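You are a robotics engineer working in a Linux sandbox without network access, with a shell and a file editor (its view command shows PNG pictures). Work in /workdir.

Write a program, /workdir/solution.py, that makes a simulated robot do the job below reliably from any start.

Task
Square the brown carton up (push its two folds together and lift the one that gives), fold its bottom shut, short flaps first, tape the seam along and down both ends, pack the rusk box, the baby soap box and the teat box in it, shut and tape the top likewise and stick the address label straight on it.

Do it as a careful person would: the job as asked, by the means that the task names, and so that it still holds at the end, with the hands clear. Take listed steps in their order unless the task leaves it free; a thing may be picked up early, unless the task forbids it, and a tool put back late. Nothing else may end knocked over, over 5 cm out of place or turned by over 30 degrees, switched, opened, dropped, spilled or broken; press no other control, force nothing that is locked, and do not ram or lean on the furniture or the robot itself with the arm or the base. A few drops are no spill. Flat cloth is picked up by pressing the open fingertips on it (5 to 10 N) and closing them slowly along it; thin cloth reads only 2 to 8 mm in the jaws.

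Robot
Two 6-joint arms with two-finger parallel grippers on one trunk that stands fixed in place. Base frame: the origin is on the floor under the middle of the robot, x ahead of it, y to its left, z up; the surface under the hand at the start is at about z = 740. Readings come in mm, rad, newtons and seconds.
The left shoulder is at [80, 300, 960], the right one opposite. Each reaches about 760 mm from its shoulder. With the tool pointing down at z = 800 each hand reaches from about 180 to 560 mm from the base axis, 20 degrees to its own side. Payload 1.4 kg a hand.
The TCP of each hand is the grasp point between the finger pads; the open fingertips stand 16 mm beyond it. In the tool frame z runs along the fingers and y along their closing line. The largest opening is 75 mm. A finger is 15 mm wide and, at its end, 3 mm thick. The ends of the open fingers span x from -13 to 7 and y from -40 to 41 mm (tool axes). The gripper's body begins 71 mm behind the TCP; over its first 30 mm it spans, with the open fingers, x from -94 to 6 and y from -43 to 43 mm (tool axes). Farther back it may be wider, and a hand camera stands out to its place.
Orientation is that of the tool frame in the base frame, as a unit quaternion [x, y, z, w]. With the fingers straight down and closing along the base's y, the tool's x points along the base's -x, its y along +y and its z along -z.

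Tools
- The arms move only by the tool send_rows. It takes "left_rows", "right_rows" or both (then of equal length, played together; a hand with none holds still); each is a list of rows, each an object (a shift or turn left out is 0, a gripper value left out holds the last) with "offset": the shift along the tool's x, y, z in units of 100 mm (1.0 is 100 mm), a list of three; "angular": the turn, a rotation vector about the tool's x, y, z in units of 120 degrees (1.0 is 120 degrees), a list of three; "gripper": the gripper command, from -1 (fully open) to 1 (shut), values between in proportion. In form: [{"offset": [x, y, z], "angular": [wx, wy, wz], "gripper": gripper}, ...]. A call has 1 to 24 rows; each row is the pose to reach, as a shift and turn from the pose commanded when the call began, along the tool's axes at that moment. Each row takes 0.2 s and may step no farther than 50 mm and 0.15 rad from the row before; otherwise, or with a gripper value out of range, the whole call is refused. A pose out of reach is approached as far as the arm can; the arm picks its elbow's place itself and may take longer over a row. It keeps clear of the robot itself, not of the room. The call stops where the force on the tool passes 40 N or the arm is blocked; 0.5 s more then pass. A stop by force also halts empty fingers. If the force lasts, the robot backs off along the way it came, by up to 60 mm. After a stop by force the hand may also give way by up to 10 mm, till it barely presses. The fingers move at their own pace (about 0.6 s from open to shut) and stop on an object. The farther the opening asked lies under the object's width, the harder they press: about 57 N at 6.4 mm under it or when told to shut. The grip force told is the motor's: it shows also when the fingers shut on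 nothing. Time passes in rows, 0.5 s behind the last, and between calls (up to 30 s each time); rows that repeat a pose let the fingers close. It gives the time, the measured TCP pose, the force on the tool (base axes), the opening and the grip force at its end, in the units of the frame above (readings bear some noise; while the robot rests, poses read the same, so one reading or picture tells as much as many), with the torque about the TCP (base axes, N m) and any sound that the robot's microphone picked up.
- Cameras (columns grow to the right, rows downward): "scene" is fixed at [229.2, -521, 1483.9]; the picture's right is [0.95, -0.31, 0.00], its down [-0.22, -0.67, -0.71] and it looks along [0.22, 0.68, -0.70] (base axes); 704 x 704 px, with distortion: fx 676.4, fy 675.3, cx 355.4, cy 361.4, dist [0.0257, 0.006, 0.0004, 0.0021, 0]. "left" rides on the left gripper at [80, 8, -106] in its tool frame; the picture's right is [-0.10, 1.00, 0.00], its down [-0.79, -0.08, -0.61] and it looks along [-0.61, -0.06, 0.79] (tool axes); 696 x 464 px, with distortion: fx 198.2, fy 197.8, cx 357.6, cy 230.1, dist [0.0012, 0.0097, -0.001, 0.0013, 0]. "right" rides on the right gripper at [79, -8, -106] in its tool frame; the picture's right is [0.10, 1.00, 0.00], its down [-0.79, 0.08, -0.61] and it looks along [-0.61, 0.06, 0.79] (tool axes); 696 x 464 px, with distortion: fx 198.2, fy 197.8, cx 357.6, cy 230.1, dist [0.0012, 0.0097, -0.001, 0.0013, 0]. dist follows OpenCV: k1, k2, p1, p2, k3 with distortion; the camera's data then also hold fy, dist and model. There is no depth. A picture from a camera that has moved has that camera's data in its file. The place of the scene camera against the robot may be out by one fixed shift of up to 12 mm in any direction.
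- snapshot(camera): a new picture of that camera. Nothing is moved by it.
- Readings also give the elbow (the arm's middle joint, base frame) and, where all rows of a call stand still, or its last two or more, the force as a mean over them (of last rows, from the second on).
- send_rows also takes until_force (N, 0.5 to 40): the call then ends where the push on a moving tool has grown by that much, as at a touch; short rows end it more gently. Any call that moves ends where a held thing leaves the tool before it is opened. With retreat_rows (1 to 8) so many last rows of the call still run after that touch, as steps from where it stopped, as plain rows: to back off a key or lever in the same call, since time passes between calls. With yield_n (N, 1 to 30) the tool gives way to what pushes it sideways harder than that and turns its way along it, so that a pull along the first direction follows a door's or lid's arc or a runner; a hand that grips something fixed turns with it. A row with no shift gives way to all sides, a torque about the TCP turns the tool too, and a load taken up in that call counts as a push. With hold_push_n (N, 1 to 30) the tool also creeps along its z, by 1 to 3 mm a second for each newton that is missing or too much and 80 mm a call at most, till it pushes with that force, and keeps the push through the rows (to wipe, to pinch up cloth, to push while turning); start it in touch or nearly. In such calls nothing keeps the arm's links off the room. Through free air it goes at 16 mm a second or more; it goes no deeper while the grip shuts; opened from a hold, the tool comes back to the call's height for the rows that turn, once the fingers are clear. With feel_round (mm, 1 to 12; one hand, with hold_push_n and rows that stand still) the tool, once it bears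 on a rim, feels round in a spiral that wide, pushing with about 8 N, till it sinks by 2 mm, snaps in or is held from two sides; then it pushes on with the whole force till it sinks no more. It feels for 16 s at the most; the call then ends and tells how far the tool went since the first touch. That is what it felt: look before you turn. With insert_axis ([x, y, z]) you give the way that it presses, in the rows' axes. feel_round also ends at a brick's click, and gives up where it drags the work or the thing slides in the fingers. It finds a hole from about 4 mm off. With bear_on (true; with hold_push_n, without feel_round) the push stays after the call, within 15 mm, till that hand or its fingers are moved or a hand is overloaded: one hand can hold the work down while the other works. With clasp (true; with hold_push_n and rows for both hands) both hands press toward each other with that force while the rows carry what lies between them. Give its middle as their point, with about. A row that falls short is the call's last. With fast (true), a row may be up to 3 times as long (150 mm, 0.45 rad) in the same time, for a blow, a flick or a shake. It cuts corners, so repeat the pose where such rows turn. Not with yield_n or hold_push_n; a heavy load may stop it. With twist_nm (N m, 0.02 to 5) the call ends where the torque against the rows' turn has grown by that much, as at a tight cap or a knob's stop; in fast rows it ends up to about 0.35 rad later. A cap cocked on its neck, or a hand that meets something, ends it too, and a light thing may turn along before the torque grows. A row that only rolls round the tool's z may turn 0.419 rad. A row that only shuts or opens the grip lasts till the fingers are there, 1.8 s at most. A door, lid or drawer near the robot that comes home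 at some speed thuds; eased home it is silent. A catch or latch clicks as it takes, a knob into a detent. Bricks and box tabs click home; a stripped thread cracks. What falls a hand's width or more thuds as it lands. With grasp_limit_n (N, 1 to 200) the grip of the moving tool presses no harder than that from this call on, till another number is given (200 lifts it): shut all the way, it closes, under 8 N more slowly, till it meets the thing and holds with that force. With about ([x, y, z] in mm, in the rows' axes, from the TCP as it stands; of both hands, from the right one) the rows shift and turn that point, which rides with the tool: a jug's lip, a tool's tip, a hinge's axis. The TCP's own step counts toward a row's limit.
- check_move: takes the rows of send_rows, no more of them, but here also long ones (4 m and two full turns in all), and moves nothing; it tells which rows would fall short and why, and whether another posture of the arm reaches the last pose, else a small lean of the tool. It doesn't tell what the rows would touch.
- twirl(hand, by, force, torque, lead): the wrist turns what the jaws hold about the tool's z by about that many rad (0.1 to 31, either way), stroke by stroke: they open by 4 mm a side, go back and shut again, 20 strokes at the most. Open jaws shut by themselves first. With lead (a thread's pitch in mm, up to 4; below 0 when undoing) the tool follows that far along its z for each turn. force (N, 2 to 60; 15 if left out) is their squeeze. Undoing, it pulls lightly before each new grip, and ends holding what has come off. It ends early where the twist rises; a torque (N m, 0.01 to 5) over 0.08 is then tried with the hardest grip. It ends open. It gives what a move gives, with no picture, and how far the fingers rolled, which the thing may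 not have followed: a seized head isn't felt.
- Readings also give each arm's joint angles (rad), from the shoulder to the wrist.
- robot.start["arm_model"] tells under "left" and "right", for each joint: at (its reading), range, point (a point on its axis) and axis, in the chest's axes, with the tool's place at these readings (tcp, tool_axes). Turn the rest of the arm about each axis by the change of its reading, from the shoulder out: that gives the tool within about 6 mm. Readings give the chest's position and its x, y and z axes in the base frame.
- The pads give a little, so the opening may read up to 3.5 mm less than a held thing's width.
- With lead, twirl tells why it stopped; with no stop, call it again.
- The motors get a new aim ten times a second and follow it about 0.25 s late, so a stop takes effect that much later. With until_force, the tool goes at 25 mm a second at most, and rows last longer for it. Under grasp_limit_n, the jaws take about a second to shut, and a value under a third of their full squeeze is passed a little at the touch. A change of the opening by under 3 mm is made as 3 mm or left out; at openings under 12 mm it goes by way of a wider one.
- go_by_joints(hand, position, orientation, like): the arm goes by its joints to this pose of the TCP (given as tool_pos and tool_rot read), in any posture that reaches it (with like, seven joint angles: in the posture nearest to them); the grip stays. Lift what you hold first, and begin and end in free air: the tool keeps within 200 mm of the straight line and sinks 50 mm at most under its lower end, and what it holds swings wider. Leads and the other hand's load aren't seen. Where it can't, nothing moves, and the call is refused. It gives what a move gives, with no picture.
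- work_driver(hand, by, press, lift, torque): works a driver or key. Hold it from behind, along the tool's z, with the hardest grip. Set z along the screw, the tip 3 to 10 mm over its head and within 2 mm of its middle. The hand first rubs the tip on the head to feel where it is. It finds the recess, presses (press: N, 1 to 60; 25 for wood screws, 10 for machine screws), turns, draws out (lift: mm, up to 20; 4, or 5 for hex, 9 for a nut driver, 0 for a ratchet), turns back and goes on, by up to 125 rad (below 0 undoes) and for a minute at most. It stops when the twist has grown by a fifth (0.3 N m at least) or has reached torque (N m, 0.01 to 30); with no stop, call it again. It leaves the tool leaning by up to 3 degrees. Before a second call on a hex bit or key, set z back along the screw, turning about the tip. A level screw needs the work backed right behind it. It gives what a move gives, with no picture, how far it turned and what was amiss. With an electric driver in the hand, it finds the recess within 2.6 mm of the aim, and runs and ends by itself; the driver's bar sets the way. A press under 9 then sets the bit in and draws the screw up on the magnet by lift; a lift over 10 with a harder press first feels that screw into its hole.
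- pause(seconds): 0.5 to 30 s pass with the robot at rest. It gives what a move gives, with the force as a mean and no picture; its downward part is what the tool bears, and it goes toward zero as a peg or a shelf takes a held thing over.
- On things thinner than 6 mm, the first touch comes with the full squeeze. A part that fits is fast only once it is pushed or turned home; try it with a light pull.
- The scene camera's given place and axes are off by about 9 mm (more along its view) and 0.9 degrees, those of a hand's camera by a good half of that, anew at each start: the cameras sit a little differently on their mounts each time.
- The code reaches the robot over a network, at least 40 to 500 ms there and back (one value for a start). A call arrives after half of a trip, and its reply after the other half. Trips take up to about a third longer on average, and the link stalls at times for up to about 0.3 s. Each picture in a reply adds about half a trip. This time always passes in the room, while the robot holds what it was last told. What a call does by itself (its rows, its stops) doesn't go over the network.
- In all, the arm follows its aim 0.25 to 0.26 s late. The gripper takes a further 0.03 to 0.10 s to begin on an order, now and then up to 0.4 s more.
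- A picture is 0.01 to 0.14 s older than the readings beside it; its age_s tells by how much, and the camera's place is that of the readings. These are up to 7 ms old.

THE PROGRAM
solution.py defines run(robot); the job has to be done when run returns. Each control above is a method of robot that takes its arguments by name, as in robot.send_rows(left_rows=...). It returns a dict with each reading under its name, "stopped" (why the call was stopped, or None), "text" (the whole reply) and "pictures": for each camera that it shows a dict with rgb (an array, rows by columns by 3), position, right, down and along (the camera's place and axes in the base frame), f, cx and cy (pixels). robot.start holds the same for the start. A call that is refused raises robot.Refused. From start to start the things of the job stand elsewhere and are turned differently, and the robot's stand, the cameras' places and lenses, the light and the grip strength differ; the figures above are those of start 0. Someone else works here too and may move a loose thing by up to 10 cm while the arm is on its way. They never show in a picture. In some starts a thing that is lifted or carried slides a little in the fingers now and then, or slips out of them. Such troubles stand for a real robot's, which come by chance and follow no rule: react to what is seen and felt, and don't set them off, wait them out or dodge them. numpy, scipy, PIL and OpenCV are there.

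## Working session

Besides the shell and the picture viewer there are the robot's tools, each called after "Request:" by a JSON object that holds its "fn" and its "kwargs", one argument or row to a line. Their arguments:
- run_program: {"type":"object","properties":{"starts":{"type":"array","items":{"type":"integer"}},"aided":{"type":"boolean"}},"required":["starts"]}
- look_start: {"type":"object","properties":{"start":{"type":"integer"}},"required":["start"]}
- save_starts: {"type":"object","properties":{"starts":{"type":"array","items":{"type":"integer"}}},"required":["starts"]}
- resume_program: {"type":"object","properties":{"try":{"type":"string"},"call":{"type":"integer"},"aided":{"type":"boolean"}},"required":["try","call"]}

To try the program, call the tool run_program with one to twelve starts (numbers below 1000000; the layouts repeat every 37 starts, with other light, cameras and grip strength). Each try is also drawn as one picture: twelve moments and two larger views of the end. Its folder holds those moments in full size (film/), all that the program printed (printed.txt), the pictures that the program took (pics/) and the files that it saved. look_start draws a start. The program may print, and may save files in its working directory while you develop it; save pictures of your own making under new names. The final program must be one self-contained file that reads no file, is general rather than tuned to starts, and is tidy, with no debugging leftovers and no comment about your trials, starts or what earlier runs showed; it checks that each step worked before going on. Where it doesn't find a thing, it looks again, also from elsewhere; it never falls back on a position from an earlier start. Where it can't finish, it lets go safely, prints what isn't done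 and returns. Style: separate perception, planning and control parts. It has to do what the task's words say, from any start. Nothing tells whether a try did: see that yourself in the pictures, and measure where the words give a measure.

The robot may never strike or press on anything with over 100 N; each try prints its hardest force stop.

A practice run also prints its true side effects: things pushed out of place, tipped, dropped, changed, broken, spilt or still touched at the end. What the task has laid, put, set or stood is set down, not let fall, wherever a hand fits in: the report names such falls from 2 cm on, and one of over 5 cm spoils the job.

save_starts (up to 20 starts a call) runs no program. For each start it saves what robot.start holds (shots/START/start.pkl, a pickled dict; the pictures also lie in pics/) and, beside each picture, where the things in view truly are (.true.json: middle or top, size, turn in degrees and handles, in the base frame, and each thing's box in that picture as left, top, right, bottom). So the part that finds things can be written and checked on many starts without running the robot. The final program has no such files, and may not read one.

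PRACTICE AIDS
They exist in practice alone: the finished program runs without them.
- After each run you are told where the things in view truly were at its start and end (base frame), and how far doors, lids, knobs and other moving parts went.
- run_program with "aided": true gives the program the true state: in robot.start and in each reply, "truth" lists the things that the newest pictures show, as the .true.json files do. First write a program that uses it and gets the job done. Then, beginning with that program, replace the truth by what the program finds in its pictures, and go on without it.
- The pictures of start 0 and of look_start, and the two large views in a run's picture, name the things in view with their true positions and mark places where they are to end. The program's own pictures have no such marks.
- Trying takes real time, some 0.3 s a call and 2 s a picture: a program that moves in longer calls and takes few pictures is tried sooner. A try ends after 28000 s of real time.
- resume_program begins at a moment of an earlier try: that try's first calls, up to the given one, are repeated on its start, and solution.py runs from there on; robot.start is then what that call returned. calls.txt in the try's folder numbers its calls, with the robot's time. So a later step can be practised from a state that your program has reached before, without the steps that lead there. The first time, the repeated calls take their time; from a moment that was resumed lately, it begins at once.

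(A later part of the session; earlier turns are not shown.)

Request:
{"fn": "run_program", "kwargs": {
  "starts": [3700,7402,11103,14805,18506,22215,25916,29633,33335,37022,40725,44430]
}}

```text
start 3700: the program ran to its end; ended at 974 s after 531 calls; force stops 0; side effects: none; picture: runs/103_start3700/film.png
truly, at the start (base frame, mm): brown carton middle [386.0, 55.0, 742.0], turned -90.0 degrees; rusk box middle [296.0, 270.0, 760.0], turned -90.0 degrees; brown carton inside top [341.0, 55.0, 818.0], turned -90.0 degrees; baby soap box middle [392.0, 275.0, 756.0], turned -84.0 degrees; teat box middle [370.0, 444.0, 760.0], turned -2.0 degrees; address label middle [520.0, 290.0, 815.0], turned -90.0 degrees; brown carton front bottom flap middle [297.0, 55.0, 742.0], turned to 0.0 degrees (shut 90.0, open 0.0); brown carton left bottom flap middle [301.0, 90.0, 748.0], turned to 0.0 degrees (shut 90.0, open 0.0); brown carton back bottom flap middle [297.0, -95.0, 751.0], turned to 0.0 degrees (shut 90.0, open 0.0); brown carton left wall middle [386.0, 90.0, 748.0], turned to 2.0 degrees (shut 90.0, open 0.0); brown carton right bottom flap middle [301.0, -130.0, 744.0], turned to -0.0 degrees (shut 90.0, open 0.0); brown carton back wall middle [386.0, -95.0, 751.0], turned to 178.0 degrees (shut 90.0, open 0.0); brown carton right wall middle [386.0, -130.0, 744.0], turned to 2.0 degrees (shut 90.0, open 0.0); brown carton left top flap middle [471.0, 90.0, 748.0], turned to 0.0 degrees (shut 90.0, open 0.0); brown carton front top flap middle [475.0, 55.0, 742.0], turned to 0.0 degrees (shut 90.0, open 0.0); brown carton back top flap middle [475.0, -95.0, 751.0], turned to 0.0 degrees (shut 90.0, open 0.0)
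truly, at the end (base frame, mm): brown carton middle [414.0, -128.0, 792.0], turned 132.0 degrees; address label middle [452.0, -101.0, 845.0], turned -138.0 degrees; blue tape gun middle [444.0, -387.0, 769.0], turned 13.0 degrees; label feeder middle [546.0, 290.0, 777.0], turned -90.0 degrees; brown carton front top flap middle [443.0, -102.0, 843.0], turned to 90.3 degrees (shut 90.0, open 0.0); brown carton left top flap middle [521.0, -131.0, 839.0], turned to 89.9 degrees (shut 90.0, open 0.0); brown carton left wall middle [546.0, -159.0, 792.0], turned to 89.8 degrees (shut 90.0, open 0.0); brown carton front bottom flap middle [443.0, -102.0, 742.0], turned to 90.0 degrees (shut 90.0, open 0.0); brown carton back top flap middle [500.0, -50.0, 843.0], turned to 90.2 degrees (shut 90.0, open 0.0); brown carton right wall middle [396.0, 6.0, 792.0], turned to 89.8 degrees (shut 90.0, open 0.0); brown carton right top flap middle [422.0, -22.0, 839.0], turned to 90.0 degrees (shut 90.0, open 0.0); brown carton back wall middle [528.0, -24.0, 792.0], turned to 90.2 degrees (shut 90.0, open 0.0)
truly, parts that move: brown carton front bottom flap turns from 90 (shut) to 0 (open) degrees: 0 at the start, -1.2 to 90.3 on the way, 90 at the end; brown carton left bottom flap turns from 90 (shut) to 0 (open) degrees: 0 at the start, -8.6 to 160 on the way, 89.7 at the end; brown carton back bottom flap turns from 90 (shut) to 0 (open) degrees: 0 at the start, -1.4 to 90.3 on the way, 90 at the end; brown carton left wall turns from 90 (shut) to 0 (open) degrees: 2 at the start, 2 to 135 on the way, 89.8 at the end; brown carton right bottom flap turns from 90 (shut) to 0 (open) degrees: -0 at the start, -0 to 91.7 on the way, 89.7 at the end; brown carton back wall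 turns from 90 (shut) to 0 (open) degrees: 178 at the start, 45 to 178 on the way, 90.2 at the end; brown carton right wall turns from 90 (shut) to 0 (open) degrees: 2 at the start, 2 to 135 on the way, 89.8 at the end; brown carton left top flap turns from 90 (shut) to 0 (open) degrees: 0 at the start, -0.4 to 93.5 on the way, 89.9 at the end
Trying to find the things: not found: rusk box, teat box
The carton is packed, taped and labelled.

start 7402: the program ran to its end; ended at 912 s after 490 calls; force stops 0; side effects: none; picture: runs/103_start7402/film.png
truly, at the start (base frame, mm): brown carton middle [386.0, 5.0, 742.0], turned -90.0 degrees; rusk box middle [288.0, 222.0, 760.0], turned -92.0 degrees; brown carton inside top [341.0, 5.0, 818.0], turned -90.0 degrees; baby soap box middle [392.0, 223.0, 756.0], turned -88.0 degrees; teat box middle [366.0, 400.0, 760.0], turned 41.0 degrees; address label middle [520.0, 240.0, 815.0], turned -90.0 degrees; brown carton front bottom flap middle [297.0, 5.0, 742.0], turned to 0.0 degrees (shut 90.0, open 0.0); brown carton left bottom flap middle [301.0, 40.0, 748.0], turned to 0.0 degrees (shut 90.0, open 0.0); brown carton back bottom flap middle [297.0, -145.0, 751.0], turned to 0.0 degrees (shut 90.0, open 0.0); brown carton left wall middle [386.0, 40.0, 748.0], turned to 2.0 degrees (shut 90.0, open 0.0); brown carton back wall middle [386.0, -145.0, 751.0], turned to 178.0 degrees (shut 90.0, open 0.0); brown carton right bottom flap middle [301.0, -180.0, 744.0], turned to -0.0 degrees (shut 90.0, open 0.0); brown carton right wall middle [386.0, -180.0, 744.0], turned to 2.0 degrees (shut 90.0, open 0.0); brown carton left top flap middle [471.0, 40.0, 748.0], turned to 0.0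 degrees (shut 90.0, open 0.0); label feeder middle [546.0, 240.0, 777.0], turned -90.0 degrees; brown carton front top flap middle [475.0, 5.0, 742.0], turned to 0.0 degrees (shut 90.0, open 0.0)
truly, at the end (base frame, mm): brown carton middle [412.0, -126.0, 792.0], turned 132.0 degrees; address label middle [450.0, -94.0, 846.0], turned -138.0 degrees; blue tape gun middle [402.0, -447.0, 769.0], turned 6.0 degrees; brown carton front top flap middle [441.0, -101.0, 843.0], turned to 90.3 degrees (shut 90.0, open 0.0); brown carton left top flap middle [518.0, -130.0, 839.0], turned to 89.9 degrees (shut 90.0, open 0.0); label feeder middle [546.0, 240.0, 777.0], turned -90.0 degrees; brown carton left wall middle [544.0, -158.0, 792.0], turned to 89.5 degrees (shut 90.0, open 0.0); brown carton front bottom flap middle [441.0, -101.0, 742.0], turned to 90.0 degrees (shut 90.0, open 0.0); brown carton back top flap middle [498.0, -48.0, 843.0], turned to 90.2 degrees (shut 90.0, open 0.0); brown carton right wall middle [395.0, 9.0, 792.0], turned to 89.5 degrees (shut 90.0, open 0.0); brown carton back wall middle [526.0, -23.0, 792.0], turned to 90.5 degrees (shut 90.0, open 0.0)
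truly, parts that move: brown carton front bottom flap turns from 90 (shut) to 0 (open) degrees: 0 at the start, -1.8 to 90.3 on the way, 90 at the end; brown carton left bottom flap turns from 90 (shut) to 0 (open) degrees: 0 at the start, -8.5 to 160.3 on the way, 89.7 at the end; brown carton back bottom flap turns from 90 (shut) to 0 (open) degrees: 0 at the start, -1.5 to 90.3 on the way, 90 at the end; brown carton left wall turns from 90 (shut) to 0 (open) degrees: 2 at the start, 2 to 135 on the way, 89.5 at the end; brown carton back wall turns from 90 (shut) to 0 (open) degrees: 178 at the start, 45 to 178 on the way, 90.5 at the end; brown carton right bottom flap turns from 90 (shut) to 0 (open) degrees: -0 at the start, -0 to 91 on the way, 89.7 at the end; brown carton right wall turns from 90 (shut) to 0 (open) degrees: 2 at the start, 2 to 135 on the way, 89.5 at the end; brown carton left top flap turns from 90 (shut) to 0 (open) degrees: 0 at the start, -1.1 to 93.4 on the way, 89.9 at the end
The carton is packed, taped and labelled.

start 11103: the program ran to its end; ended at 911 s after 508 calls; force stops 0; side effects: none; picture: runs/103_start11103/film.png
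truly, at the start (base frame, mm): brown carton middle [430.0, -79.0, 742.0], turned -91.0 degrees; rusk box middle [347.0, 172.0, 760.0], turned -90.0 degrees; brown carton inside top [385.0, -78.0, 818.0], turned -91.0 degrees; baby soap box middle [446.0, 173.0, 756.0], turned -89.0 degrees; teat box middle [410.0, 361.0, 760.0], turned 100.0 degrees; address label middle [570.0, 190.0, 815.0], turned -90.0 degrees; brown carton left bottom flap middle [346.0, -43.0, 748.0], turned to 0.0 degrees (shut 90.0, open 0.0); brown carton front bottom flap middle [341.0, -78.0, 742.0], turned to 0.0 degrees (shut 90.0, open 0.0); brown carton left wall middle [430.0, -44.0, 748.0], turned to 2.0 degrees (shut 90.0, open 0.0); brown carton back bottom flap middle [339.0, -228.0, 751.0], turned to 0.0 degrees (shut 90.0, open 0.0); brown carton back wall middle [427.0, -229.0, 751.0], turned to 178.0 degrees (shut 90.0, open 0.0); brown carton right bottom flap middle [342.0, -263.0, 744.0], turned to -0.0 degrees (shut 90.0, open 0.0); brown carton left top flap middle [515.0, -45.0, 748.0], turned to 0.0 degrees (shut 90.0, open 0.0); brown carton front top flap middle [519.0, -81.0, 742.0], turned to 0.0 degrees (shut 90.0, open 0.0); brown carton right wall middle [427.0, -264.0, 744.0], turned to 2.0 degrees (shut 90.0, open 0.0); brown carton back top flap middle [516.0, -230.0, 751.0], turned to 0.0 degrees (shut 90.0, open 0.0)
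truly, at the end (base frame, mm): brown carton middle [414.0, -131.0, 792.0], turned 132.0 degrees; address label middle [453.0, -104.0, 845.0], turned -137.0 degrees; blue tape gun middle [466.0, -490.0, 769.0], turned -2.0 degrees; brown carton front top flap middle [442.0, -105.0, 843.0], turned to 90.3 degrees (shut 90.0, open 0.0); brown carton left top flap middle [521.0, -134.0, 839.0], turned to 90.0 degrees (shut 90.0, open 0.0); brown carton left wall middle [546.0, -162.0, 792.0], turned to 90.0 degrees (shut 90.0, open 0.0); brown carton front bottom flap middle [442.0, -105.0, 742.0], turned to 90.0 degrees (shut 90.0, open 0.0); label feeder middle [596.0, 190.0, 777.0], turned -90.0 degrees; brown carton back top flap middle [500.0, -53.0, 843.0], turned to 90.2 degrees (shut 90.0, open 0.0); brown carton right top flap middle [422.0, -24.0, 839.0], turned to 90.0 degrees (shut 90.0, open 0.0); brown carton right wall middle [396.0, 4.0, 792.0], turned to 90.0 degrees (shut 90.0, open 0.0); brown carton back wall middle [528.0, -27.0, 792.0], turned to 90.0 degrees (shut 90.0, open 0.0)
truly, parts that move: brown carton left bottom flap turns from 90 (shut) to 0 (open) degrees: 0 at the start, -8.1 to 159 on the way, 89.7 at the end; brown carton front bottom flap turns from 90 (shut) to 0 (open) degrees: 0 at the start, -1.5 to 90.3 on the way, 90 at the end; brown carton left wall turns from 90 (shut) to 0 (open) degrees: 2 at the start, 2 to 135 on the way, 90 at the end; brown carton back bottom flap turns from 90 (shut) to 0 (open) degrees: 0 at the start, -2 to 90.3 on the way, 90 at the end; brown carton back wall turns from 90 (shut) to 0 (open) degrees: 178 at the start, 45 to 178 on the way, 90 at the end; brown carton right bottom flap turns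 from 90 (shut) to 0 (open) degrees: -0 at the start, -0 to 91.8 on the way, 89.7 at the end; brown carton left top flap turns from 90 (shut) to 0 (open) degrees: 0 at the start, -0.6 to 95 on the way, 90 at the end; brown carton front top flap turns from 90 (shut) to 0 (open) degrees: 0 at the start, -2.2 to 90.3 on the way, 90.3 at the end
Trying to put the tape gun back: stopped in row 2 (right hand): the held thing left the tool; the commanded pose is now the measured one
The carton is packed, taped and labelled.

start 14805: the program ran to its end; ended at 964 s after 526 calls; force stops 0; side effects: none; picture: runs/103_start14805/film.png
truly, at the start (base frame, mm): brown carton middle [486.0, 5.0, 742.0], turned -90.0 degrees; rusk box middle [393.0, 224.0, 760.0], turned -94.0 degrees; brown carton inside top [441.0, 5.0, 818.0], turned -90.0 degrees; baby soap box middle [494.0, 225.0, 756.0], turned -89.0 degrees; teat box middle [442.0, 340.0, 760.0], turned -170.0 degrees; address label middle [620.0, 240.0, 815.0], turned -90.0 degrees; brown carton front bottom flap middle [397.0, 5.0, 742.0], turned to 0.0 degrees (shut 90.0, open 0.0); brown carton left bottom flap middle [401.0, 40.0, 748.0], turned to 0.0 degrees (shut 90.0, open 0.0); brown carton back bottom flap middle [397.0, -145.0, 751.0], turned to 0.0 degrees (shut 90.0, open 0.0); brown carton right bottom flap middle [401.0, -180.0, 744.0], turned to -0.0 degrees (shut 90.0, open 0.0); brown carton left wall middle [486.0, 40.0, 748.0], turned to 2.0 degrees (shut 90.0, open 0.0); brown carton back wall middle [486.0, -145.0, 751.0], turned to 178.0 degrees (shut 90.0, open 0.0); label feeder middle [646.0, 240.0, 777.0], turned -90.0 degrees; brown carton right wall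 middle [486.0, -180.0, 744.0], turned to 2.0 degrees (shut 90.0, open 0.0); brown carton left top flap middle [571.0, 40.0, 748.0], turned to 0.0 degrees (shut 90.0, open 0.0); brown carton front top flap middle [575.0, 5.0, 742.0], turned to 0.0 degrees (shut 90.0, open 0.0)
truly, at the end (base frame, mm): brown carton middle [420.0, -131.0, 792.0], turned 132.0 degrees; address label middle [457.0, -104.0, 845.0], turned -139.0 degrees; blue tape gun middle [535.0, -415.0, 769.0], turned 11.0 degrees; brown carton front top flap middle [448.0, -106.0, 843.0], turned to 90.3 degrees (shut 90.0, open 0.0); brown carton left top flap middle [525.0, -134.0, 839.0], turned to 89.9 degrees (shut 90.0, open 0.0); brown carton left wall middle [551.0, -162.0, 792.0], turned to 89.3 degrees (shut 90.0, open 0.0); brown carton front bottom flap middle [448.0, -106.0, 742.0], turned to 90.0 degrees (shut 90.0, open 0.0); brown carton back top flap middle [505.0, -53.0, 843.0], turned to 90.2 degrees (shut 90.0, open 0.0); brown carton right top flap middle [427.0, -24.0, 839.0], turned to 90.0 degrees (shut 90.0, open 0.0); brown carton right wall middle [402.0, 4.0, 792.0], turned to 89.3 degrees (shut 90.0, open 0.0); label feeder middle [646.0, 240.0, 777.0], turned -90.0 degrees; brown carton back wall middle [533.0, -27.0, 792.0], turned to 90.7 degrees (shut 90.0, open 0.0); cooktop dial middle [69.0, 659.0, 887.0], turned to 210.0 degrees (shut 210.0, open 0.0)
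truly, parts that move: brown carton front bottom flap turns from 90 (shut) to 0 (open) degrees: 0 at the start, -0.9 to 90.3 on the way, 90 at the end; brown carton left bottom flap turns from 90 (shut) to 0 (open) degrees: 0 at the start, -8.7 to 159.3 on the way, 89.7 at the end; brown carton back bottom flap turns from 90 (shut) to 0 (open) degrees: 0 at the start, -1.4 to 90.3 on the way, 90 at the end; brown carton right bottom flap turns from 90 (shut) to 0 (open) degrees: -0 at the start, -0 to 91 on the way, 89.7 at the end; brown carton left wall turns from 90 (shut) to 0 (open) degrees: 2 at the start, 2 to 135 on the way, 89.3 at the end; brown carton back wall turns from 90 (shut) to 0 (open) degrees: 178 at the start, 45 to 178 on the way, 90.7 at the end; brown carton right wall turns from 90 (shut) to 0 (open) degrees: 2 at the start, 2 to 135 on the way, 89.3 at the end; brown carton left top flap turns from 90 (shut) to 0 (open) degrees: 0 at the start, -1.4 to 90.8 on the way, 89.9 at the end
Trying to tape the top: stopped in row 9 (right hand): the held thing left the tool; the commanded pose is now the measured one
The carton is packed, taped and labelled.

start 18506: the program ran to its end; ended at 1008 s after 495 calls; force stops 0; side effects: none; picture: runs/103_start18506/film.png
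truly, at the start (base frame, mm): brown carton middle [386.0, -45.0, 742.0], turned -90.0 degrees; rusk box middle [286.0, 178.0, 760.0], turned -86.0 degrees; brown carton inside top [341.0, -45.0, 818.0], turned -90.0 degrees; baby soap box middle [391.0, 177.0, 756.0], turned -88.0 degrees; teat box middle [388.0, 361.0, 760.0], turned -171.0 degrees; address label middle [520.0, 190.0, 815.0], turned -90.0 degrees; brown carton left bottom flap middle [301.0, -10.0, 748.0], turned to 0.0 degrees (shut 90.0, open 0.0); brown carton front bottom flap middle [297.0, -45.0, 742.0], turned to 0.0 degrees (shut 90.0, open 0.0); brown carton back bottom flap middle [297.0, -195.0, 751.0], turned to 0.0 degrees (shut 90.0, open 0.0); brown carton left wall middle [386.0, -10.0, 748.0], turned to 2.0 degrees (shut 90.0, open 0.0); label feeder middle [546.0, 190.0, 777.0], turned -90.0 degrees; brown carton back wall middle [386.0, -195.0, 751.0], turned to 178.0 degrees (shut 90.0, open 0.0); brown carton right bottom flap middle [301.0, -230.0, 744.0], turned to -0.0 degrees (shut 90.0, open 0.0); brown carton right wall middle [386.0, -230.0, 744.0], turned to 2.0 degrees (shut 90.0, open 0.0); brown carton left top flap middle [471.0, -10.0, 748.0], turned to 0.0 degrees (shut 90.0, open 0.0); brown carton front top flap middle [475.0, -45.0, 742.0], turned to 0.0 degrees (shut 90.0, open 0.0)
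truly, at the end (base frame, mm): brown carton middle [424.0, -130.0, 792.0], turned 133.0 degrees; address label middle [463.0, -96.0, 845.0], turned -135.0 degrees; blue tape gun middle [412.0, -450.0, 769.0], turned -6.0 degrees; brown carton front top flap middle [452.0, -104.0, 843.0], turned to 90.3 degrees (shut 90.0, open 0.0); brown carton left top flap middle [529.0, -130.0, 839.0], turned to 89.9 degrees (shut 90.0, open 0.0); brown carton left wall middle [556.0, -158.0, 792.0], turned to 88.8 degrees (shut 90.0, open 0.0); label feeder middle [546.0, 190.0, 777.0], turned -90.0 degrees; brown carton front bottom flap middle [452.0, -104.0, 742.0], turned to 90.0 degrees (shut 90.0, open 0.0); brown carton back top flap middle [506.0, -49.0, 843.0], turned to 90.2 degrees (shut 90.0, open 0.0); brown carton right top flap middle [429.0, -22.0, 839.0], turned to 89.9 degrees (shut 90.0, open 0.0); brown carton right wall middle [403.0, 5.0, 792.0], turned to 88.8 degrees (shut 90.0, open 0.0); brown carton back wall middle [534.0, -22.0, 792.0], turned to 91.2 degrees (shut 90.0, open 0.0)
truly, parts that move: brown carton left bottom flap turns from 90 (shut) to 0 (open) degrees: 0 at the start, -8.9 to 158.9 on the way, 89.7 at the end; brown carton front bottom flap turns from 90 (shut) to 0 (open) degrees: 0 at the start, 0 to 90.3 on the way, 90 at the end; brown carton back bottom flap turns from 90 (shut) to 0 (open) degrees: 0 at the start, -1.4 to 90.3 on the way, 90 at the end; brown carton left wall turns from 90 (shut) to 0 (open) degrees: 2 at the start, 2 to 135 on the way, 88.8 at the end; brown carton back wall turns from 90 (shut) to 0 (open) degrees: 178 at the start, 45 to 178 on the way, 91.2 at the end; brown carton right bottom flap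 turns from 90 (shut) to 0 (open) degrees: -0 at the start, -0 to 90 on the way, 89.7 at the end; brown carton right wall turns from 90 (shut) to 0 (open) degrees: 2 at the start, 2 to 135 on the way, 88.8 at the end; brown carton left top flap turns from 90 (shut) to 0 (open) degrees: 0 at the start, -1.8 to 90 on the way, 89.9 at the end
The carton is packed, taped and labelled.

start 22215: the program did not end by itself; ended at 24 s after 14 calls; force stops 0; side effects: none; picture: runs/103_start22215/film.png
truly, at the start (base frame, mm): brown carton middle [312.0, -163.0, 742.0], turned -135.0 degrees; rusk box middle [395.0, 68.0, 760.0], turned -137.0 degrees; brown carton inside top [280.0, -132.0, 818.0], turned -135.0 degrees; baby soap box middle [467.0, -15.0, 756.0], turned -135.0 degrees; teat box middle [565.0, 126.0, 760.0], turned 120.0 degrees; address label middle [573.0, -92.0, 815.0], turned -135.0 degrees; brown carton front top flap middle [375.0, -226.0, 742.0], turned to 0.0 degrees (shut 90.0, open 0.0); brown carton left top flap middle [397.0, -199.0, 748.0], turned to 0.0 degrees (shut 90.0, open 0.0); brown carton left wall middle [337.0, -139.0, 748.0], turned to 2.0 degrees (shut 90.0, open 0.0); brown carton back top flap middle [269.0, -332.0, 751.0], turned to 0.0 degrees (shut 90.0, open 0.0); brown carton back wall middle [206.0, -269.0, 751.0], turned to 178.0 degrees (shut 90.0, open 0.0); brown carton front bottom flap middle [249.0, -101.0, 742.0], turned to 0.0 degrees (shut 90.0, open 0.0); brown carton left bottom flap middle [277.0, -79.0, 748.0], turned to 0.0 degrees (shut 90.0, open 0.0); brown carton back bottom flap middle [143.0, -207.0, 751.0], turned to 0.0 degrees (shut 90.0, open 0.0); carton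 leaflet middle [532.0, -455.0, 873.0], turned -136.0 degrees; label feeder middle [591.0, -110.0, 777.0], turned -135.0 degrees
truly, at the end (base frame, mm): brown carton middle [312.0, -163.0, 742.0], turned -135.0 degrees; rusk box middle [395.0, 68.0, 760.0], turned -137.0 degrees; brown carton inside top [280.0, -132.0, 818.0], turned -135.0 degrees; baby soap box middle [467.0, -15.0, 756.0], turned -135.0 degrees; teat box middle [565.0, 126.0, 760.0], turned 120.0 degrees; address label middle [573.0, -92.0, 815.0], turned -135.0 degrees; blue tape gun middle [39.0, -509.0, 769.0], turned -27.0 degrees; brown carton back top flap middle [269.0, -332.0, 751.0], turned to 0.0 degrees (shut 90.0, open 0.0); brown carton back wall middle [206.0, -269.0, 751.0], turned to 178.0 degrees (shut 90.0, open 0.0); brown carton back bottom flap middle [143.0, -207.0, 751.0], turned to 0.0 degrees (shut 90.0, open 0.0); carton leaflet middle [532.0, -455.0, 873.0], turned -136.0 degrees; brown carton front top flap middle [375.0, -226.0, 742.0], turned to 0.0 degrees (shut 90.0, open 0.0); brown carton left top flap middle [397.0, -199.0, 748.0], turned to 0.0 degrees (shut 90.0, open 0.0); brown carton left wall middle [337.0, -139.0, 748.0], turned to 2.0 degrees (shut 90.0, open 0.0)
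truly, parts that move: brown carton front top flap turns from 90 (shut) to 0 (open) degrees: 0 at the start, 0 to 0 on the way, 0 at the end; brown carton left top flap turns from 90 (shut) to 0 (open) degrees: 0 at the start, 0 to 0 on the way, 0 at the end; brown carton left wall turns from 90 (shut) to 0 (open) degrees: 2 at the start, 2 to 2 on the way, 2 at the end; brown carton back top flap turns from 90 (shut) to 0 (open) degrees: 0 at the start, 0 to 0 on the way, 0 at the end; brown carton back wall turns from 90 (shut) to 0 (open) degrees: 178 at the start, 178 to 178 on the way, 178 at the end; brown carton front bottom flap turns from 90 (shut) to 0 (open) degrees: 0 at the start, 0 to 0 on the way, 0 at the end; brown carton left bottom flap turns from 90 (shut) to 0 (open) degrees: 0 at the start, 0 to 0 on the way, 0 at the end; brown carton back bottom flap turns from 90 (shut) to 0 (open) degrees: 0 at the start, 0 to 0 on the way, 0 at the end

start 25916: the program ran to its end; ended at 946 s after 503 calls; force stops 1, the hardest at 40 N; side effects: none; picture: runs/103_start25916/film.png
truly, at the start (base frame, mm): brown carton middle [436.0, 5.0, 742.0], turned -90.0 degrees; rusk box middle [318.0, 225.0, 760.0], turned -104.0 degrees; brown carton inside top [391.0, 5.0, 818.0], turned -90.0 degrees; baby soap box middle [441.0, 220.0, 756.0], turned -90.0 degrees; teat box middle [392.0, 394.0, 760.0], turned -53.0 degrees; address label middle [570.0, 240.0, 815.0], turned -90.0 degrees; brown carton front bottom flap middle [347.0, 5.0, 742.0], turned to 0.0 degrees (shut 90.0, open 0.0); brown carton left bottom flap middle [351.0, 40.0, 748.0], turned to 0.0 degrees (shut 90.0, open 0.0); brown carton back bottom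 flap middle [347.0, -145.0, 751.0], turned to 0.0 degrees (shut 90.0, open 0.0); brown carton left wall middle [436.0, 40.0, 748.0], turned to 2.0 degrees (shut 90.0, open 0.0); brown carton back wall middle [436.0, -145.0, 751.0], turned to 178.0 degrees (shut 90.0, open 0.0); brown carton front top flap middle [525.0, 5.0, 742.0], turned to 0.0 degrees (shut 90.0, open 0.0); brown carton left top flap middle [521.0, 40.0, 748.0], turned to 0.0 degrees (shut 90.0, open 0.0); brown carton back top flap middle [525.0, -145.0, 751.0], turned to 0.0 degrees (shut 90.0, open 0.0); label feeder middle [596.0, 240.0, 777.0], turned -90.0 degrees
truly, at the end (base frame, mm): brown carton middle [414.0, -129.0, 792.0], turned 132.0 degrees; address label middle [402.0, 267.0, 740.0], turned 19.0 degrees; blue tape gun middle [398.0, -440.0, 769.0], turned -96.0 degrees; brown carton front top flap middle [443.0, -104.0, 843.0], turned to 90.3 degrees (shut 90.0, open 0.0); brown carton left top flap middle [519.0, -132.0, 839.0], turned to 90.0 degrees (shut 90.0, open 0.0); brown carton left wall middle [545.0, -160.0, 792.0], turned to 88.9 degrees (shut 90.0, open 0.0); label feeder middle [596.0, 240.0, 777.0], turned -90.0 degrees; brown carton front bottom flap middle [443.0, -104.0, 742.0], turned to 90.0 degrees (shut 90.0, open 0.0); brown carton back top flap middle [499.0, -50.0, 843.0], turned to 90.3 degrees (shut 90.0, open 0.0); brown carton right wall middle [396.0, 6.0, 792.0], turned to 88.9 degrees (shut 90.0, open 0.0); brown carton right top flap middle [422.0, -22.0, 839.0], turned to 90.0 degrees (shut 90.0, open 0.0); brown carton back wall middle [527.0, -25.0, 792.0], turned to 91.1 degrees (shut 90.0, open 0.0)
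truly, parts that move: brown carton front bottom flap turns from 90 (shut) to 0 (open) degrees: 0 at the start, -0.4 to 90.3 on the way, 90 at the end; brown carton left bottom flap turns from 90 (shut) to 0 (open) degrees: 0 at the start, -8.6 to 156.9 on the way, 89.7 at the end; brown carton back bottom flap turns from 90 (shut) to 0 (open) degrees: 0 at the start, -1.7 to 90.3 on the way, 90 at the end; brown carton left wall turns from 90 (shut) to 0 (open) degrees: 2 at the start, 2 to 135 on the way, 88.9 at the end; brown carton back wall turns from 90 (shut) to 0 (open) degrees: 178 at the start, 45 to 178 on the way, 91.1 at the end; brown carton front top flap turns from 90 (shut) to 0 (open) degrees: 0 at the start, -3.9 to 90.3 on the way, 90.3 at the end; brown carton left top flap turns from 90 (shut) to 0 (open) degrees: 0 at the start, -2.4 to 90 on the way, 90 at the end; brown carton back top flap turns from 90 (shut) to 0 (open) degrees: 0 at the start, -0.5 to 90.3 on the way, 90.3 at the end
Trying to take the label: stopped in row 1 (left hand): the force on the tool passed its limit at 40 N (the readings are from after the stop); the commanded pose is now the measured one
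Trying to take the label: the label is not to be seen
Trying to take the label: the label is not to be seen
Trying to take the label: the label is not to be seen
Not done: take the label, stick the label on, put the tape gun back

start 29633: the program did not end by itself; ended at 24 s after 14 calls; force stops 0; side effects: none; picture: runs/103_start29633/film.png
truly, at the start (base frame, mm): brown carton middle [382.0, -234.0, 742.0], turned -135.0 degrees; rusk box middle [457.0, -5.0, 760.0], turned -136.0 degrees; brown carton inside top [351.0, -203.0, 818.0], turned -135.0 degrees; baby soap box middle [542.0, -82.0, 756.0], turned -143.0 degrees; teat box middle [628.0, 58.0, 760.0], turned -152.0 degrees; address label middle [643.0, -163.0, 815.0], turned -135.0 degrees; brown carton back wall middle [276.0, -340.0, 751.0], turned to 178.0 degrees (shut 90.0, open 0.0); brown carton back bottom flap middle [214.0, -277.0, 751.0], turned to 0.0 degrees (shut 90.0, open 0.0); brown carton right bottom flap middle [192.0, -305.0, 744.0], turned to -0.0 degrees (shut 90.0, open 0.0); brown carton front bottom flap middle [320.0, -171.0, 742.0], turned to 0.0 degrees (shut 90.0, open 0.0); brown carton left wall middle [407.0, -209.0, 748.0], turned to 2.0 degrees (shut 90.0, open 0.0); brown carton left bottom flap middle [347.0, -149.0, 748.0], turned to 0.0 degrees (shut 90.0, open 0.0); brown carton back top flap middle [339.0, -403.0, 751.0], turned to 0.0 degrees (shut 90.0, open 0.0); brown carton front top flap middle [445.0, -297.0, 742.0], turned to 0.0 degrees (shut 90.0, open 0.0); brown carton left top flap middle [467.0, -269.0, 748.0], turned to 0.0 degrees (shut 90.0, open 0.0); blue tape gun middle [114.0, -585.0, 769.0], turned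 -33.0 degrees
truly, at the end (base frame, mm): brown carton middle [382.0, -234.0, 742.0], turned -135.0 degrees; rusk box middle [457.0, -5.0, 760.0], turned -136.0 degrees; brown carton inside top [351.0, -203.0, 818.0], turned -135.0 degrees; baby soap box middle [542.0, -82.0, 756.0], turned -143.0 degrees; teat box middle [628.0, 58.0, 760.0], turned -152.0 degrees; address label middle [643.0, -163.0, 815.0], turned -135.0 degrees; blue tape gun middle [114.0, -585.0, 769.0], turned -33.0 degrees; brown carton right top flap middle [312.0, -425.0, 744.0], turned to -0.0 degrees (shut 90.0, open 0.0); brown carton back wall middle [276.0, -340.0, 751.0], turned to 178.0 degrees (shut 90.0, open 0.0); brown carton back top flap middle [339.0, -403.0, 751.0], turned to 0.0 degrees (shut 90.0, open 0.0); brown carton back bottom flap middle [214.0, -277.0, 751.0], turned to 0.0 degrees (shut 90.0, open 0.0); brown carton front top flap middle [445.0, -297.0, 742.0], turned to 0.0 degrees (shut 90.0, open 0.0); brown carton front bottom flap middle [320.0, -171.0, 742.0], turned to 0.0 degrees (shut 90.0, open 0.0); brown carton left wall middle [407.0, -209.0, 748.0], turned to 2.0 degrees (shut 90.0, open 0.0); brown carton left top flap middle [467.0, -269.0, 748.0], turned to 0.0 degrees (shut 90.0, open 0.0); brown carton left bottom flap middle [347.0, -149.0, 748.0], turned to 0.0 degrees (shut 90.0, open 0.0)
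truly, parts that move: brown carton back wall turns from 90 (shut) to 0 (open) degrees: 178 at the start, 178 to 178 on the way, 178 at the end; brown carton back bottom flap turns from 90 (shut) to 0 (open) degrees: 0 at the start, 0 to 0 on the way, 0 at the end; brown carton right bottom flap turns from 90 (shut) to 0 (open) degrees: -0 at the start, -0 to -0 on the way, -0 at the end; brown carton front bottom flap turns from 90 (shut) to 0 (open) degrees: 0 at the start, 0 to 0 on the way, 0 at the end; brown carton left wall turns from 90 (shut) to 0 (open) degrees: 2 at the start, 2 to 2 on the way, 2 at the end; brown carton left bottom flap turns from 90 (shut) to 0 (open) degrees: 0 at the start, 0 to 0 on the way, 0 at the end; brown carton back top flap turns from 90 (shut) to 0 (open) degrees: 0 at the start, 0 to 0 on the way, 0 at the end; brown carton front top flap turns from 90 (shut) to 0 (open) degrees: 0 at the start, 0 to 0 on the way, 0 at the end

start 33335: the program ran to its end; ended at 1031 s after 528 calls; force stops 0; side effects: none; picture: runs/103_start33335/film.png
truly, at the start (base frame, mm): brown carton middle [386.0, 5.0, 742.0], turned -90.0 degrees; rusk box middle [287.0, 225.0, 760.0], turned -79.0 degrees; brown carton inside top [341.0, 5.0, 818.0], turned -90.0 degrees; baby soap box middle [391.0, 220.0, 756.0], turned -90.0 degrees; teat box middle [354.0, 395.0, 760.0], turned 25.0 degrees; address label middle [520.0, 240.0, 815.0], turned -90.0 degrees; brown carton front bottom flap middle [297.0, 5.0, 742.0], turned to 0.0 degrees (shut 90.0, open 0.0); brown carton left bottom flap middle [301.0, 40.0, 748.0], turned to 0.0 degrees (shut 90.0, open 0.0); brown carton back bottom flap middle [297.0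, -145.0, 751.0], turned to 0.0 degrees (shut 90.0, open 0.0); brown carton left wall middle [386.0, 40.0, 748.0], turned to 2.0 degrees (shut 90.0, open 0.0); brown carton back wall middle [386.0, -145.0, 751.0], turned to 178.0 degrees (shut 90.0, open 0.0); brown carton right bottom flap middle [301.0, -180.0, 744.0], turned to -0.0 degrees (shut 90.0, open 0.0); label feeder middle [546.0, 240.0, 777.0], turned -90.0 degrees; brown carton right wall middle [386.0, -180.0, 744.0], turned to 2.0 degrees (shut 90.0, open 0.0); brown carton front top flap middle [475.0, 5.0, 742.0], turned to 0.0 degrees (shut 90.0, open 0.0); brown carton left top flap middle [471.0, 40.0, 748.0], turned to 0.0 degrees (shut 90.0, open 0.0)
truly, at the end (base frame, mm): brown carton middle [413.0, -127.0, 792.0], turned 133.0 degrees; address label middle [450.0, -97.0, 845.0], turned -138.0 degrees; blue tape gun middle [400.0, -433.0, 769.0], turned -1.0 degrees; brown carton front top flap middle [441.0, -101.0, 843.0], turned to 90.3 degrees (shut 90.0, open 0.0); brown carton left top flap middle [520.0, -129.0, 839.0], turned to 89.9 degrees (shut 90.0, open 0.0); label feeder middle [546.0, 240.0, 777.0], turned -90.0 degrees; brown carton left wall middle [546.0, -157.0, 792.0], turned to 90.1 degrees (shut 90.0, open 0.0); brown carton front bottom flap middle [441.0, -101.0, 742.0], turned to 90.0 degrees (shut 90.0, open 0.0); brown carton back top flap middle [499.0, -49.0, 843.0], turned to 90.2 degrees (shut 90.0, open 0.0); brown carton right top flap middle [420.0, -21.0, 839.0], turned to 90.0 degrees (shut 90.0, open 0.0); brown carton right wall middle [394.0, 7.0, 792.0], turned to 90.1 degrees (shut 90.0, open 0.0); brown carton back wall middle [527.0, -23.0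, 792.0], turned to 89.9 degrees (shut 90.0, open 0.0)
truly, parts that move: brown carton front bottom flap turns from 90 (shut) to 0 (open) degrees: 0 at the start, -0.3 to 90.3 on the way, 90 at the end; brown carton left bottom flap turns from 90 (shut) to 0 (open) degrees: 0 at the start, -8.1 to 156.1 on the way, 89.7 at the end; brown carton back bottom flap turns from 90 (shut) to 0 (open) degrees: 0 at the start, -2 to 90.3 on the way, 90 at the end; brown carton left wall turns from 90 (shut) to 0 (open) degrees: 2 at the start, 2 to 135 on the way, 90.1 at the end; brown carton back wall turns from 90 (shut) to 0 (open) degrees: 178 at the start, 45 to 178 on the way, 89.9 at the end; brown carton right bottom flap turns from 90 (shut) to 0 (open) degrees: -0 at the start, -0 to 92.6 on the way, 89.7 at the end; brown carton right wall turns from 90 (shut) to 0 (open) degrees: 2 at the start, 2 to 135 on the way, 90.1 at the end; brown carton front top flap turns from 90 (shut) to 0 (open) degrees: 0 at the start, -3.1 to 90.3 on the way, 90.3 at the end
Trying to find the things: not found: teat box
The carton is packed, taped and labelled.

start 37022: the program ran to its end; ended at 1119 s after 497 calls; force stops 0; side effects: none; picture: runs/103_start37022/film.png
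truly, at the start (base frame, mm): brown carton middle [486.0, -45.0, 742.0], turned -90.0 degrees; rusk box middle [387.0, 178.0, 760.0], turned -95.0 degrees; brown carton inside top [441.0, -45.0, 818.0], turned -90.0 degrees; baby soap box middle [491.0, 170.0, 756.0], turned -90.0 degrees; teat box middle [495.0, 356.0, 760.0], turned -76.0 degrees; address label middle [620.0, 190.0, 815.0], turned -90.0 degrees; brown carton front bottom flap middle [397.0, -45.0, 742.0], turned to 0.0 degrees (shut 90.0, open 0.0); brown carton left bottom flap middle [401.0, -10.0, 748.0], turned to 0.0 degrees (shut 90.0, open 0.0); brown carton back bottom flap middle [397.0, -195.0, 751.0], turned to 0.0 degrees (shut 90.0, open 0.0); brown carton left wall middle [486.0, -10.0, 748.0], turned to 2.0 degrees (shut 90.0, open 0.0); brown carton back wall middle [486.0, -195.0, 751.0], turned to 178.0 degrees (shut 90.0, open 0.0); electric cooktop middle [-10.0, 785.0, 882.0], turned 0.0 degrees; brown carton left top flap middle [571.0, -10.0, 748.0], turned to 0.0 degrees (shut 90.0, open 0.0); brown carton front top flap middle [575.0, -45.0, 742.0], turned to 0.0 degrees (shut 90.0, open 0.0); brown carton back top flap middle [575.0, -195.0, 751.0], turned to 0.0 degrees (shut 90.0, open 0.0)
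truly, at the end (base frame, mm): brown carton middle [416.0, -130.0, 792.0], turned 132.0 degrees; address label middle [452.0, -100.0, 845.0], turned -138.0 degrees; blue tape gun middle [551.0, -472.0, 769.0], turned -1.0 degrees; brown carton front top flap middle [444.0, -105.0, 843.0], turned to 90.2 degrees (shut 90.0, open 0.0); brown carton left top flap middle [520.0, -133.0, 839.0], turned to 89.9 degrees (shut 90.0, open 0.0); brown carton left wall middle [546.0, -160.0, 792.0], turned to 88.3 degrees (shut 90.0, open 0.0); brown carton front bottom flap middle [444.0, -105.0, 742.0], turned to 90.0 degrees (shut 90.0, open 0.0); brown carton back top flap middle [499.0, -50.0, 843.0], turned to 90.2 degrees (shut 90.0, open 0.0); brown carton right wall middle [396.0, 6.0, 792.0], turned to 88.3 degrees (shut 90.0, open 0.0); brown carton right top flap middle [423.0, -22.0, 839.0], turned to 89.9 degrees (shut 90.0, open 0.0); label feeder middle [646.0, 190.0, 777.0], turned -90.0 degrees; brown carton back wall middle [527.0, -24.0, 792.0], turned to 91.7 degrees (shut 90.0, open 0.0)
truly, parts that move: brown carton front bottom flap turns from 90 (shut) to 0 (open) degrees: 0 at the start, -0.1 to 90.3 on the way, 90 at the end; brown carton left bottom flap turns from 90 (shut) to 0 (open) degrees: 0 at the start, -9.2 to 159.8 on the way, 89.7 at the end; brown carton back bottom flap turns from 90 (shut) to 0 (open) degrees: 0 at the start, -1.6 to 90.3 on the way, 90 at the end; brown carton left wall turns from 90 (shut) to 0 (open) degrees: 2 at the start, 2 to 135 on the way, 88.3 at the end; brown carton back wall turns from 90 (shut) to 0 (open) degrees: 178 at the start, 45 to 178 on the way, 91.7 at the end; brown carton left top flap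 turns from 90 (shut) to 0 (open) degrees: 0 at the start, -1.5 to 91.9 on the way, 89.9 at the end; brown carton front top flap turns from 90 (shut) to 0 (open) degrees: 0 at the start, -2.3 to 90.3 on the way, 90.2 at the end; brown carton back top flap turns from 90 (shut) to 0 (open) degrees: 0 at the start, -1.6 to 90.3 on the way, 90.2 at the end
The carton is packed, taped and labelled.

start 40725: the program ran to its end; ended at 913 s after 493 calls; force stops 0; side effects: none; picture: runs/103_start40725/film.png
truly, at the start (base frame, mm): brown carton middle [386.0, 5.0, 742.0], turned -90.0 degrees; rusk box middle [269.0, 226.0, 760.0], turned -96.0 degrees; brown carton inside top [341.0, 5.0, 818.0], turned -90.0 degrees; baby soap box middle [391.0, 220.0, 756.0], turned -90.0 degrees; teat box middle [370.0, 405.0, 760.0], turned -102.0 degrees; address label middle [520.0, 240.0, 815.0], turned -90.0 degrees; brown carton front bottom flap middle [297.0, 5.0, 742.0], turned to 0.0 degrees (shut 90.0, open 0.0); brown carton left bottom flap middle [301.0, 40.0, 748.0], turned to 0.0 degrees (shut 90.0, open 0.0); brown carton back bottom flap middle [297.0, -145.0, 751.0], turned to 0.0 degrees (shut 90.0, open 0.0); brown carton left wall middle [386.0, 40.0, 748.0], turned to 2.0 degrees (shut 90.0, open 0.0); brown carton back wall middle [386.0, -145.0, 751.0], turned to 178.0 degrees (shut 90.0, open 0.0); brown carton right bottom flap middle [301.0, -180.0, 744.0], turned to -0.0 degrees (shut 90.0, open 0.0); brown carton right wall middle [386.0, -180.0, 744.0], turned to 2.0 degrees (shut 90.0, open 0.0); brown carton left top flap middle [471.0, 40.0, 748.0], turned to 0.0 degrees (shut 90.0, open 0.0); brown carton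 front top flap middle [475.0, 5.0, 742.0], turned to 0.0 degrees (shut 90.0, open 0.0); brown carton back top flap middle [475.0, -145.0, 751.0], turned to 0.0 degrees (shut 90.0, open 0.0)
truly, at the end (base frame, mm): brown carton middle [417.0, -123.0, 792.0], turned 133.0 degrees; address label middle [457.0, -96.0, 845.0], turned -137.0 degrees; blue tape gun middle [392.0, -441.0, 769.0], turned 18.0 degrees; label feeder middle [546.0, 240.0, 777.0], turned -90.0 degrees; brown carton front top flap middle [445.0, -97.0, 843.0], turned to 90.3 degrees (shut 90.0, open 0.0); brown carton left top flap middle [522.0, -125.0, 839.0], turned to 89.9 degrees (shut 90.0, open 0.0); brown carton left wall middle [549.0, -152.0, 792.0], turned to 88.8 degrees (shut 90.0, open 0.0); brown carton front bottom flap middle [445.0, -97.0, 742.0], turned to 90.0 degrees (shut 90.0, open 0.0); brown carton back top flap middle [500.0, -43.0, 843.0], turned to 90.2 degrees (shut 90.0, open 0.0); brown carton right wall middle [397.0, 12.0, 792.0], turned to 88.8 degrees (shut 90.0, open 0.0); brown carton right top flap middle [423.0, -16.0, 839.0], turned to 89.9 degrees (shut 90.0, open 0.0); brown carton back wall middle [528.0, -17.0, 792.0], turned to 91.2 degrees (shut 90.0, open 0.0)
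truly, parts that move: brown carton front bottom flap turns from 90 (shut) to 0 (open) degrees: 0 at the start, 0 to 90.3 on the way, 90 at the end; brown carton left bottom flap turns from 90 (shut) to 0 (open) degrees: 0 at the start, -9.1 to 159.9 on the way, 89.7 at the end; brown carton back bottom flap turns from 90 (shut) to 0 (open) degrees: 0 at the start, -1.4 to 90.3 on the way, 90 at the end; brown carton left wall turns from 90 (shut) to 0 (open) degrees: 2 at the start, 2 to 135 on the way, 88.8 at the end; brown carton back wall turns from 90 (shut) to 0 (open) degrees: 178 at the start, 45 to 178 on the way, 91.2 at the end; brown carton right bottom flap turns from 90 (shut) to 0 (open) degrees: -0 at the start, -0 to 90 on the way, 89.7 at the end; brown carton right wall turns from 90 (shut) to 0 (open) degrees: 2 at the start, 2 to 135 on the way, 88.8 at the end; brown carton left top flap turns from 90 (shut) to 0 (open) degrees: 0 at the start, -0.6 to 90 on the way, 89.9 at the end
The carton is packed, taped and labelled.

start 44430: the program ran to its end; ended at 1078 s after 535 calls; force stops 0; side effects: none; picture: runs/103_start44430/film.png
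truly, at the start (base frame, mm): brown carton middle [384.0, -52.0, 742.0], turned -89.0 degrees; rusk box middle [262.0, 172.0, 760.0], turned -82.0 degrees; brown carton inside top [339.0, -52.0, 818.0], turned -89.0 degrees; baby soap box middle [391.0, 170.0, 756.0], turned -90.0 degrees; teat box middle [399.0, 297.0, 760.0], turned 49.0 degrees; address label middle [520.0, 190.0, 815.0], turned -90.0 degrees; brown carton left bottom flap middle [299.0, -18.0, 748.0], turned to 0.0 degrees (shut 90.0, open 0.0); brown carton front bottom flap middle [295.0, -53.0, 742.0], turned to 0.0 degrees (shut 90.0, open 0.0); brown carton left wall middle [384.0, -17.0, 748.0], turned to 2.0 degrees (shut 90.0, open 0.0); brown carton back bottom flap middle [297.0, -203.0, 751.0], turned to 0.0 degrees (shut 90.0, open 0.0); brown carton back wall middle [386.0, -202.0, 751.0], turned to 178.0 degrees (shut 90.0, open 0.0); brown carton right bottom flap middle [301.0, -238.0, 744.0], turned to -0.0 degrees (shut 90.0, open 0.0); label feeder middle [546.0, 190.0, 777.0], turned -90.0 degrees; brown carton left top flap middle [468.0, -16.0, 748.0], turned to 0.0 degrees (shut 90.0, open 0.0); brown carton front top flap middle [473.0, -51.0, 742.0], turned to 0.0 degrees (shut 90.0, open 0.0); brown carton right wall middle [386.0, -237.0, 744.0], turned to 2.0 degrees (shut 90.0, open 0.0)
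truly, at the end (base frame, mm): brown carton middle [414.0, -129.0, 792.0], turned 133.0 degrees; address label middle [455.0, -98.0, 845.0], turned -136.0 degrees; blue tape gun middle [399.0, -469.0, 769.0], turned 13.0 degrees; brown carton front top flap middle [442.0, -103.0, 843.0], turned to 90.3 degrees (shut 90.0, open 0.0); brown carton left top flap middle [520.0, -131.0, 839.0], turned to 89.9 degrees (shut 90.0, open 0.0); brown carton left wall middle [546.0, -159.0, 792.0], turned to 89.6 degrees (shut 90.0, open 0.0); label feeder middle [546.0, 190.0, 777.0], turned -90.0 degrees; brown carton front bottom flap middle [442.0, -103.0, 742.0], turned to 90.0 degrees (shut 90.0, open 0.0); brown carton back top flap middle [498.0, -50.0, 843.0], turned to 90.2 degrees (shut 90.0, open 0.0); brown carton right top flap middle [420.0, -22.0, 839.0], turned to 89.9 degrees (shut 90.0, open 0.0); brown carton right wall middle [394.0, 6.0, 792.0], turned to 89.6 degrees (shut 90.0, open 0.0); brown carton back wall middle [526.0, -24.0, 792.0], turned to 90.4 degrees (shut 90.0, open 0.0)
truly, parts that move: brown carton left bottom flap turns from 90 (shut) to 0 (open) degrees: 0 at the start, -9.2 to 159.1 on the way, 89.7 at the end; brown carton front bottom flap turns from 90 (shut) to 0 (open) degrees: 0 at the start, 0 to 90.3 on the way, 90 at the end; brown carton left wall turns from 90 (shut) to 0 (open) degrees: 2 at the start, 2 to 135 on the way, 89.6 at the end; brown carton back bottom flap turns from 90 (shut) to 0 (open) degrees: 0 at the start, -2.8 to 90.3 on the way, 90 at the end; brown carton back wall turns from 90 (shut) to 0 (open) degrees: 178 at the start, 45 to 178 on the way, 90.4 at the end; brown carton right bottom flap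 turns from 90 (shut) to 0 (open) degrees: -0 at the start, -0 to 90 on the way, 89.7 at the end; brown carton left top flap turns from 90 (shut) to 0 (open) degrees: 0 at the start, -1.5 to 92.6 on the way, 89.9 at the end; brown carton front top flap turns from 90 (shut) to 0 (open) degrees: 0 at the start, -2.7 to 90.3 on the way, 90.3 at the end
Trying to find the things: not found: rusk box
The carton is packed, taped and labelled.
```

```bash
cd /workdir
for s in 22215 29633; do cat runs/103_start$s/printed.txt | tail; ls runs/103_start$s runs/103_start$s/pics | tr '\n' ' '; tail -4 runs/103_start$s/calls.txt; done; grep -n "def discover" -A75 src/e_vision.py; free -m; ulimit -a | grep -i mem
```

```text
runs/103_start22215: calls.txt film film.png pics printed.txt solution.py  runs/103_start22215/pics: 000_left.json 000_left.png 000_right.json 000_right.png 000_scene.json 000_scene.png 005_left.json 005_left.png 007_left.json 007_left.png 011_right.json 011_right.png 015_right.json 015_right.png 017_right.json 017_right.png 11 21.6 s send_rows
12 21.7 s snapshot
13 23.9 s send_rows
14 24.0 s snapshot
runs/103_start29633: calls.txt film film.png pics printed.txt solution.py  runs/103_start29633/pics: 000_left.json 000_left.png 000_right.json 000_right.png 000_scene.json 000_scene.png 005_left.json 005_left.png 007_left.json 007_left.png 011_right.json 011_right.png 015_right.json 015_right.png 017_right.json 017_right.png 11 20.9 s send_rows
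12 21.0 s snapshot
13 23.3 s send_rows
14 23.4 s snapshot
435:    def discover(self, views, name):
436-        """Searches pictures for a thing whose place is not yet known; the flat carton lies along the table, as the label does."""
437-        if name == "carton" and "label" not in self.room.things:
438-            return False
439-        self.room.lay_out(name, pose(OUT_OF_SIGHT, self.pose_of("label")[:3, :3] if name == "carton" else np.eye(3)))
440-        self.distrust(name, ANYWHERE)
441-        seen = self.sight(views, name, 230, {**MOST_TURN, "label": 60, "carton": 25}[name], 0.06)
442-        if not seen:
443-            self.room.take_out(name)
444-        return seen
445-
446-    def learn(self, views, names):
447-        """Fits known things to pictures, the clearest fits first, since each steadies the calibration for the next."""
448-        pairs = [(view, name) for view in views for name in names]
449-        for view, name in sorted(pairs, key=lambda pair: -self.match(*pair, scatter=1.5)[0]):
450-            self.sight([view], name, scatter=1.5)
451-
452-    def survey(self, count):
453-        """Finds all things in so many pictures of each part of the table, and calibrates the arms by looking at them."""
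454-        views = []
455-        for hand in HANDS[::-1]:
456-            self.distrust(hand, Calibration.SPREAD)
457-            self.arms.park(hand)
458-        for hand, out, aside in ((LEFT, 450, 260), (LEFT, 450, 0), (RIGHT, 400, -130), (RIGHT, 380, -430), (RIGHT, 100, -540)):
459-            self.arms.park(OTHER[hand])
460-            views += self.views(hand, np.vstack([circle((out, aside, TABLE), radius) for radius in (100, 200)]), None, count)
461-        found = [name for name in THINGS if self.discover(views, name)]
462-        self.learn(views, found)
463-        if len(found) < len(THINGS):
464-            raise Trouble("not found: " + ", ".join(name for name in THINGS if name not in found))
465-        self.room.furnish()
466-        for hand in HANDS[::-1]:
467-            self.arms.park(OTHER[hand])
468-            targets = ("carton", 3), ("label" if hand == LEFT else "gun", 2)
469-            self.learn([view for name, looks in targets for view in self.views(hand, self.extent(name), name, looks)], THINGS)
470-        for name in THINGS:
471-            self.distrust(name, ())
               total        used        free      shared  buff/cache   available
Mem:            3984         401        3483          13         363        3583
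Swap:              0           0           0
max locked memory           (kbytes, -l) 8192
max memory size             (kbytes, -m) unlimited
virtual memory              (kbytes, -v) unlimited
```

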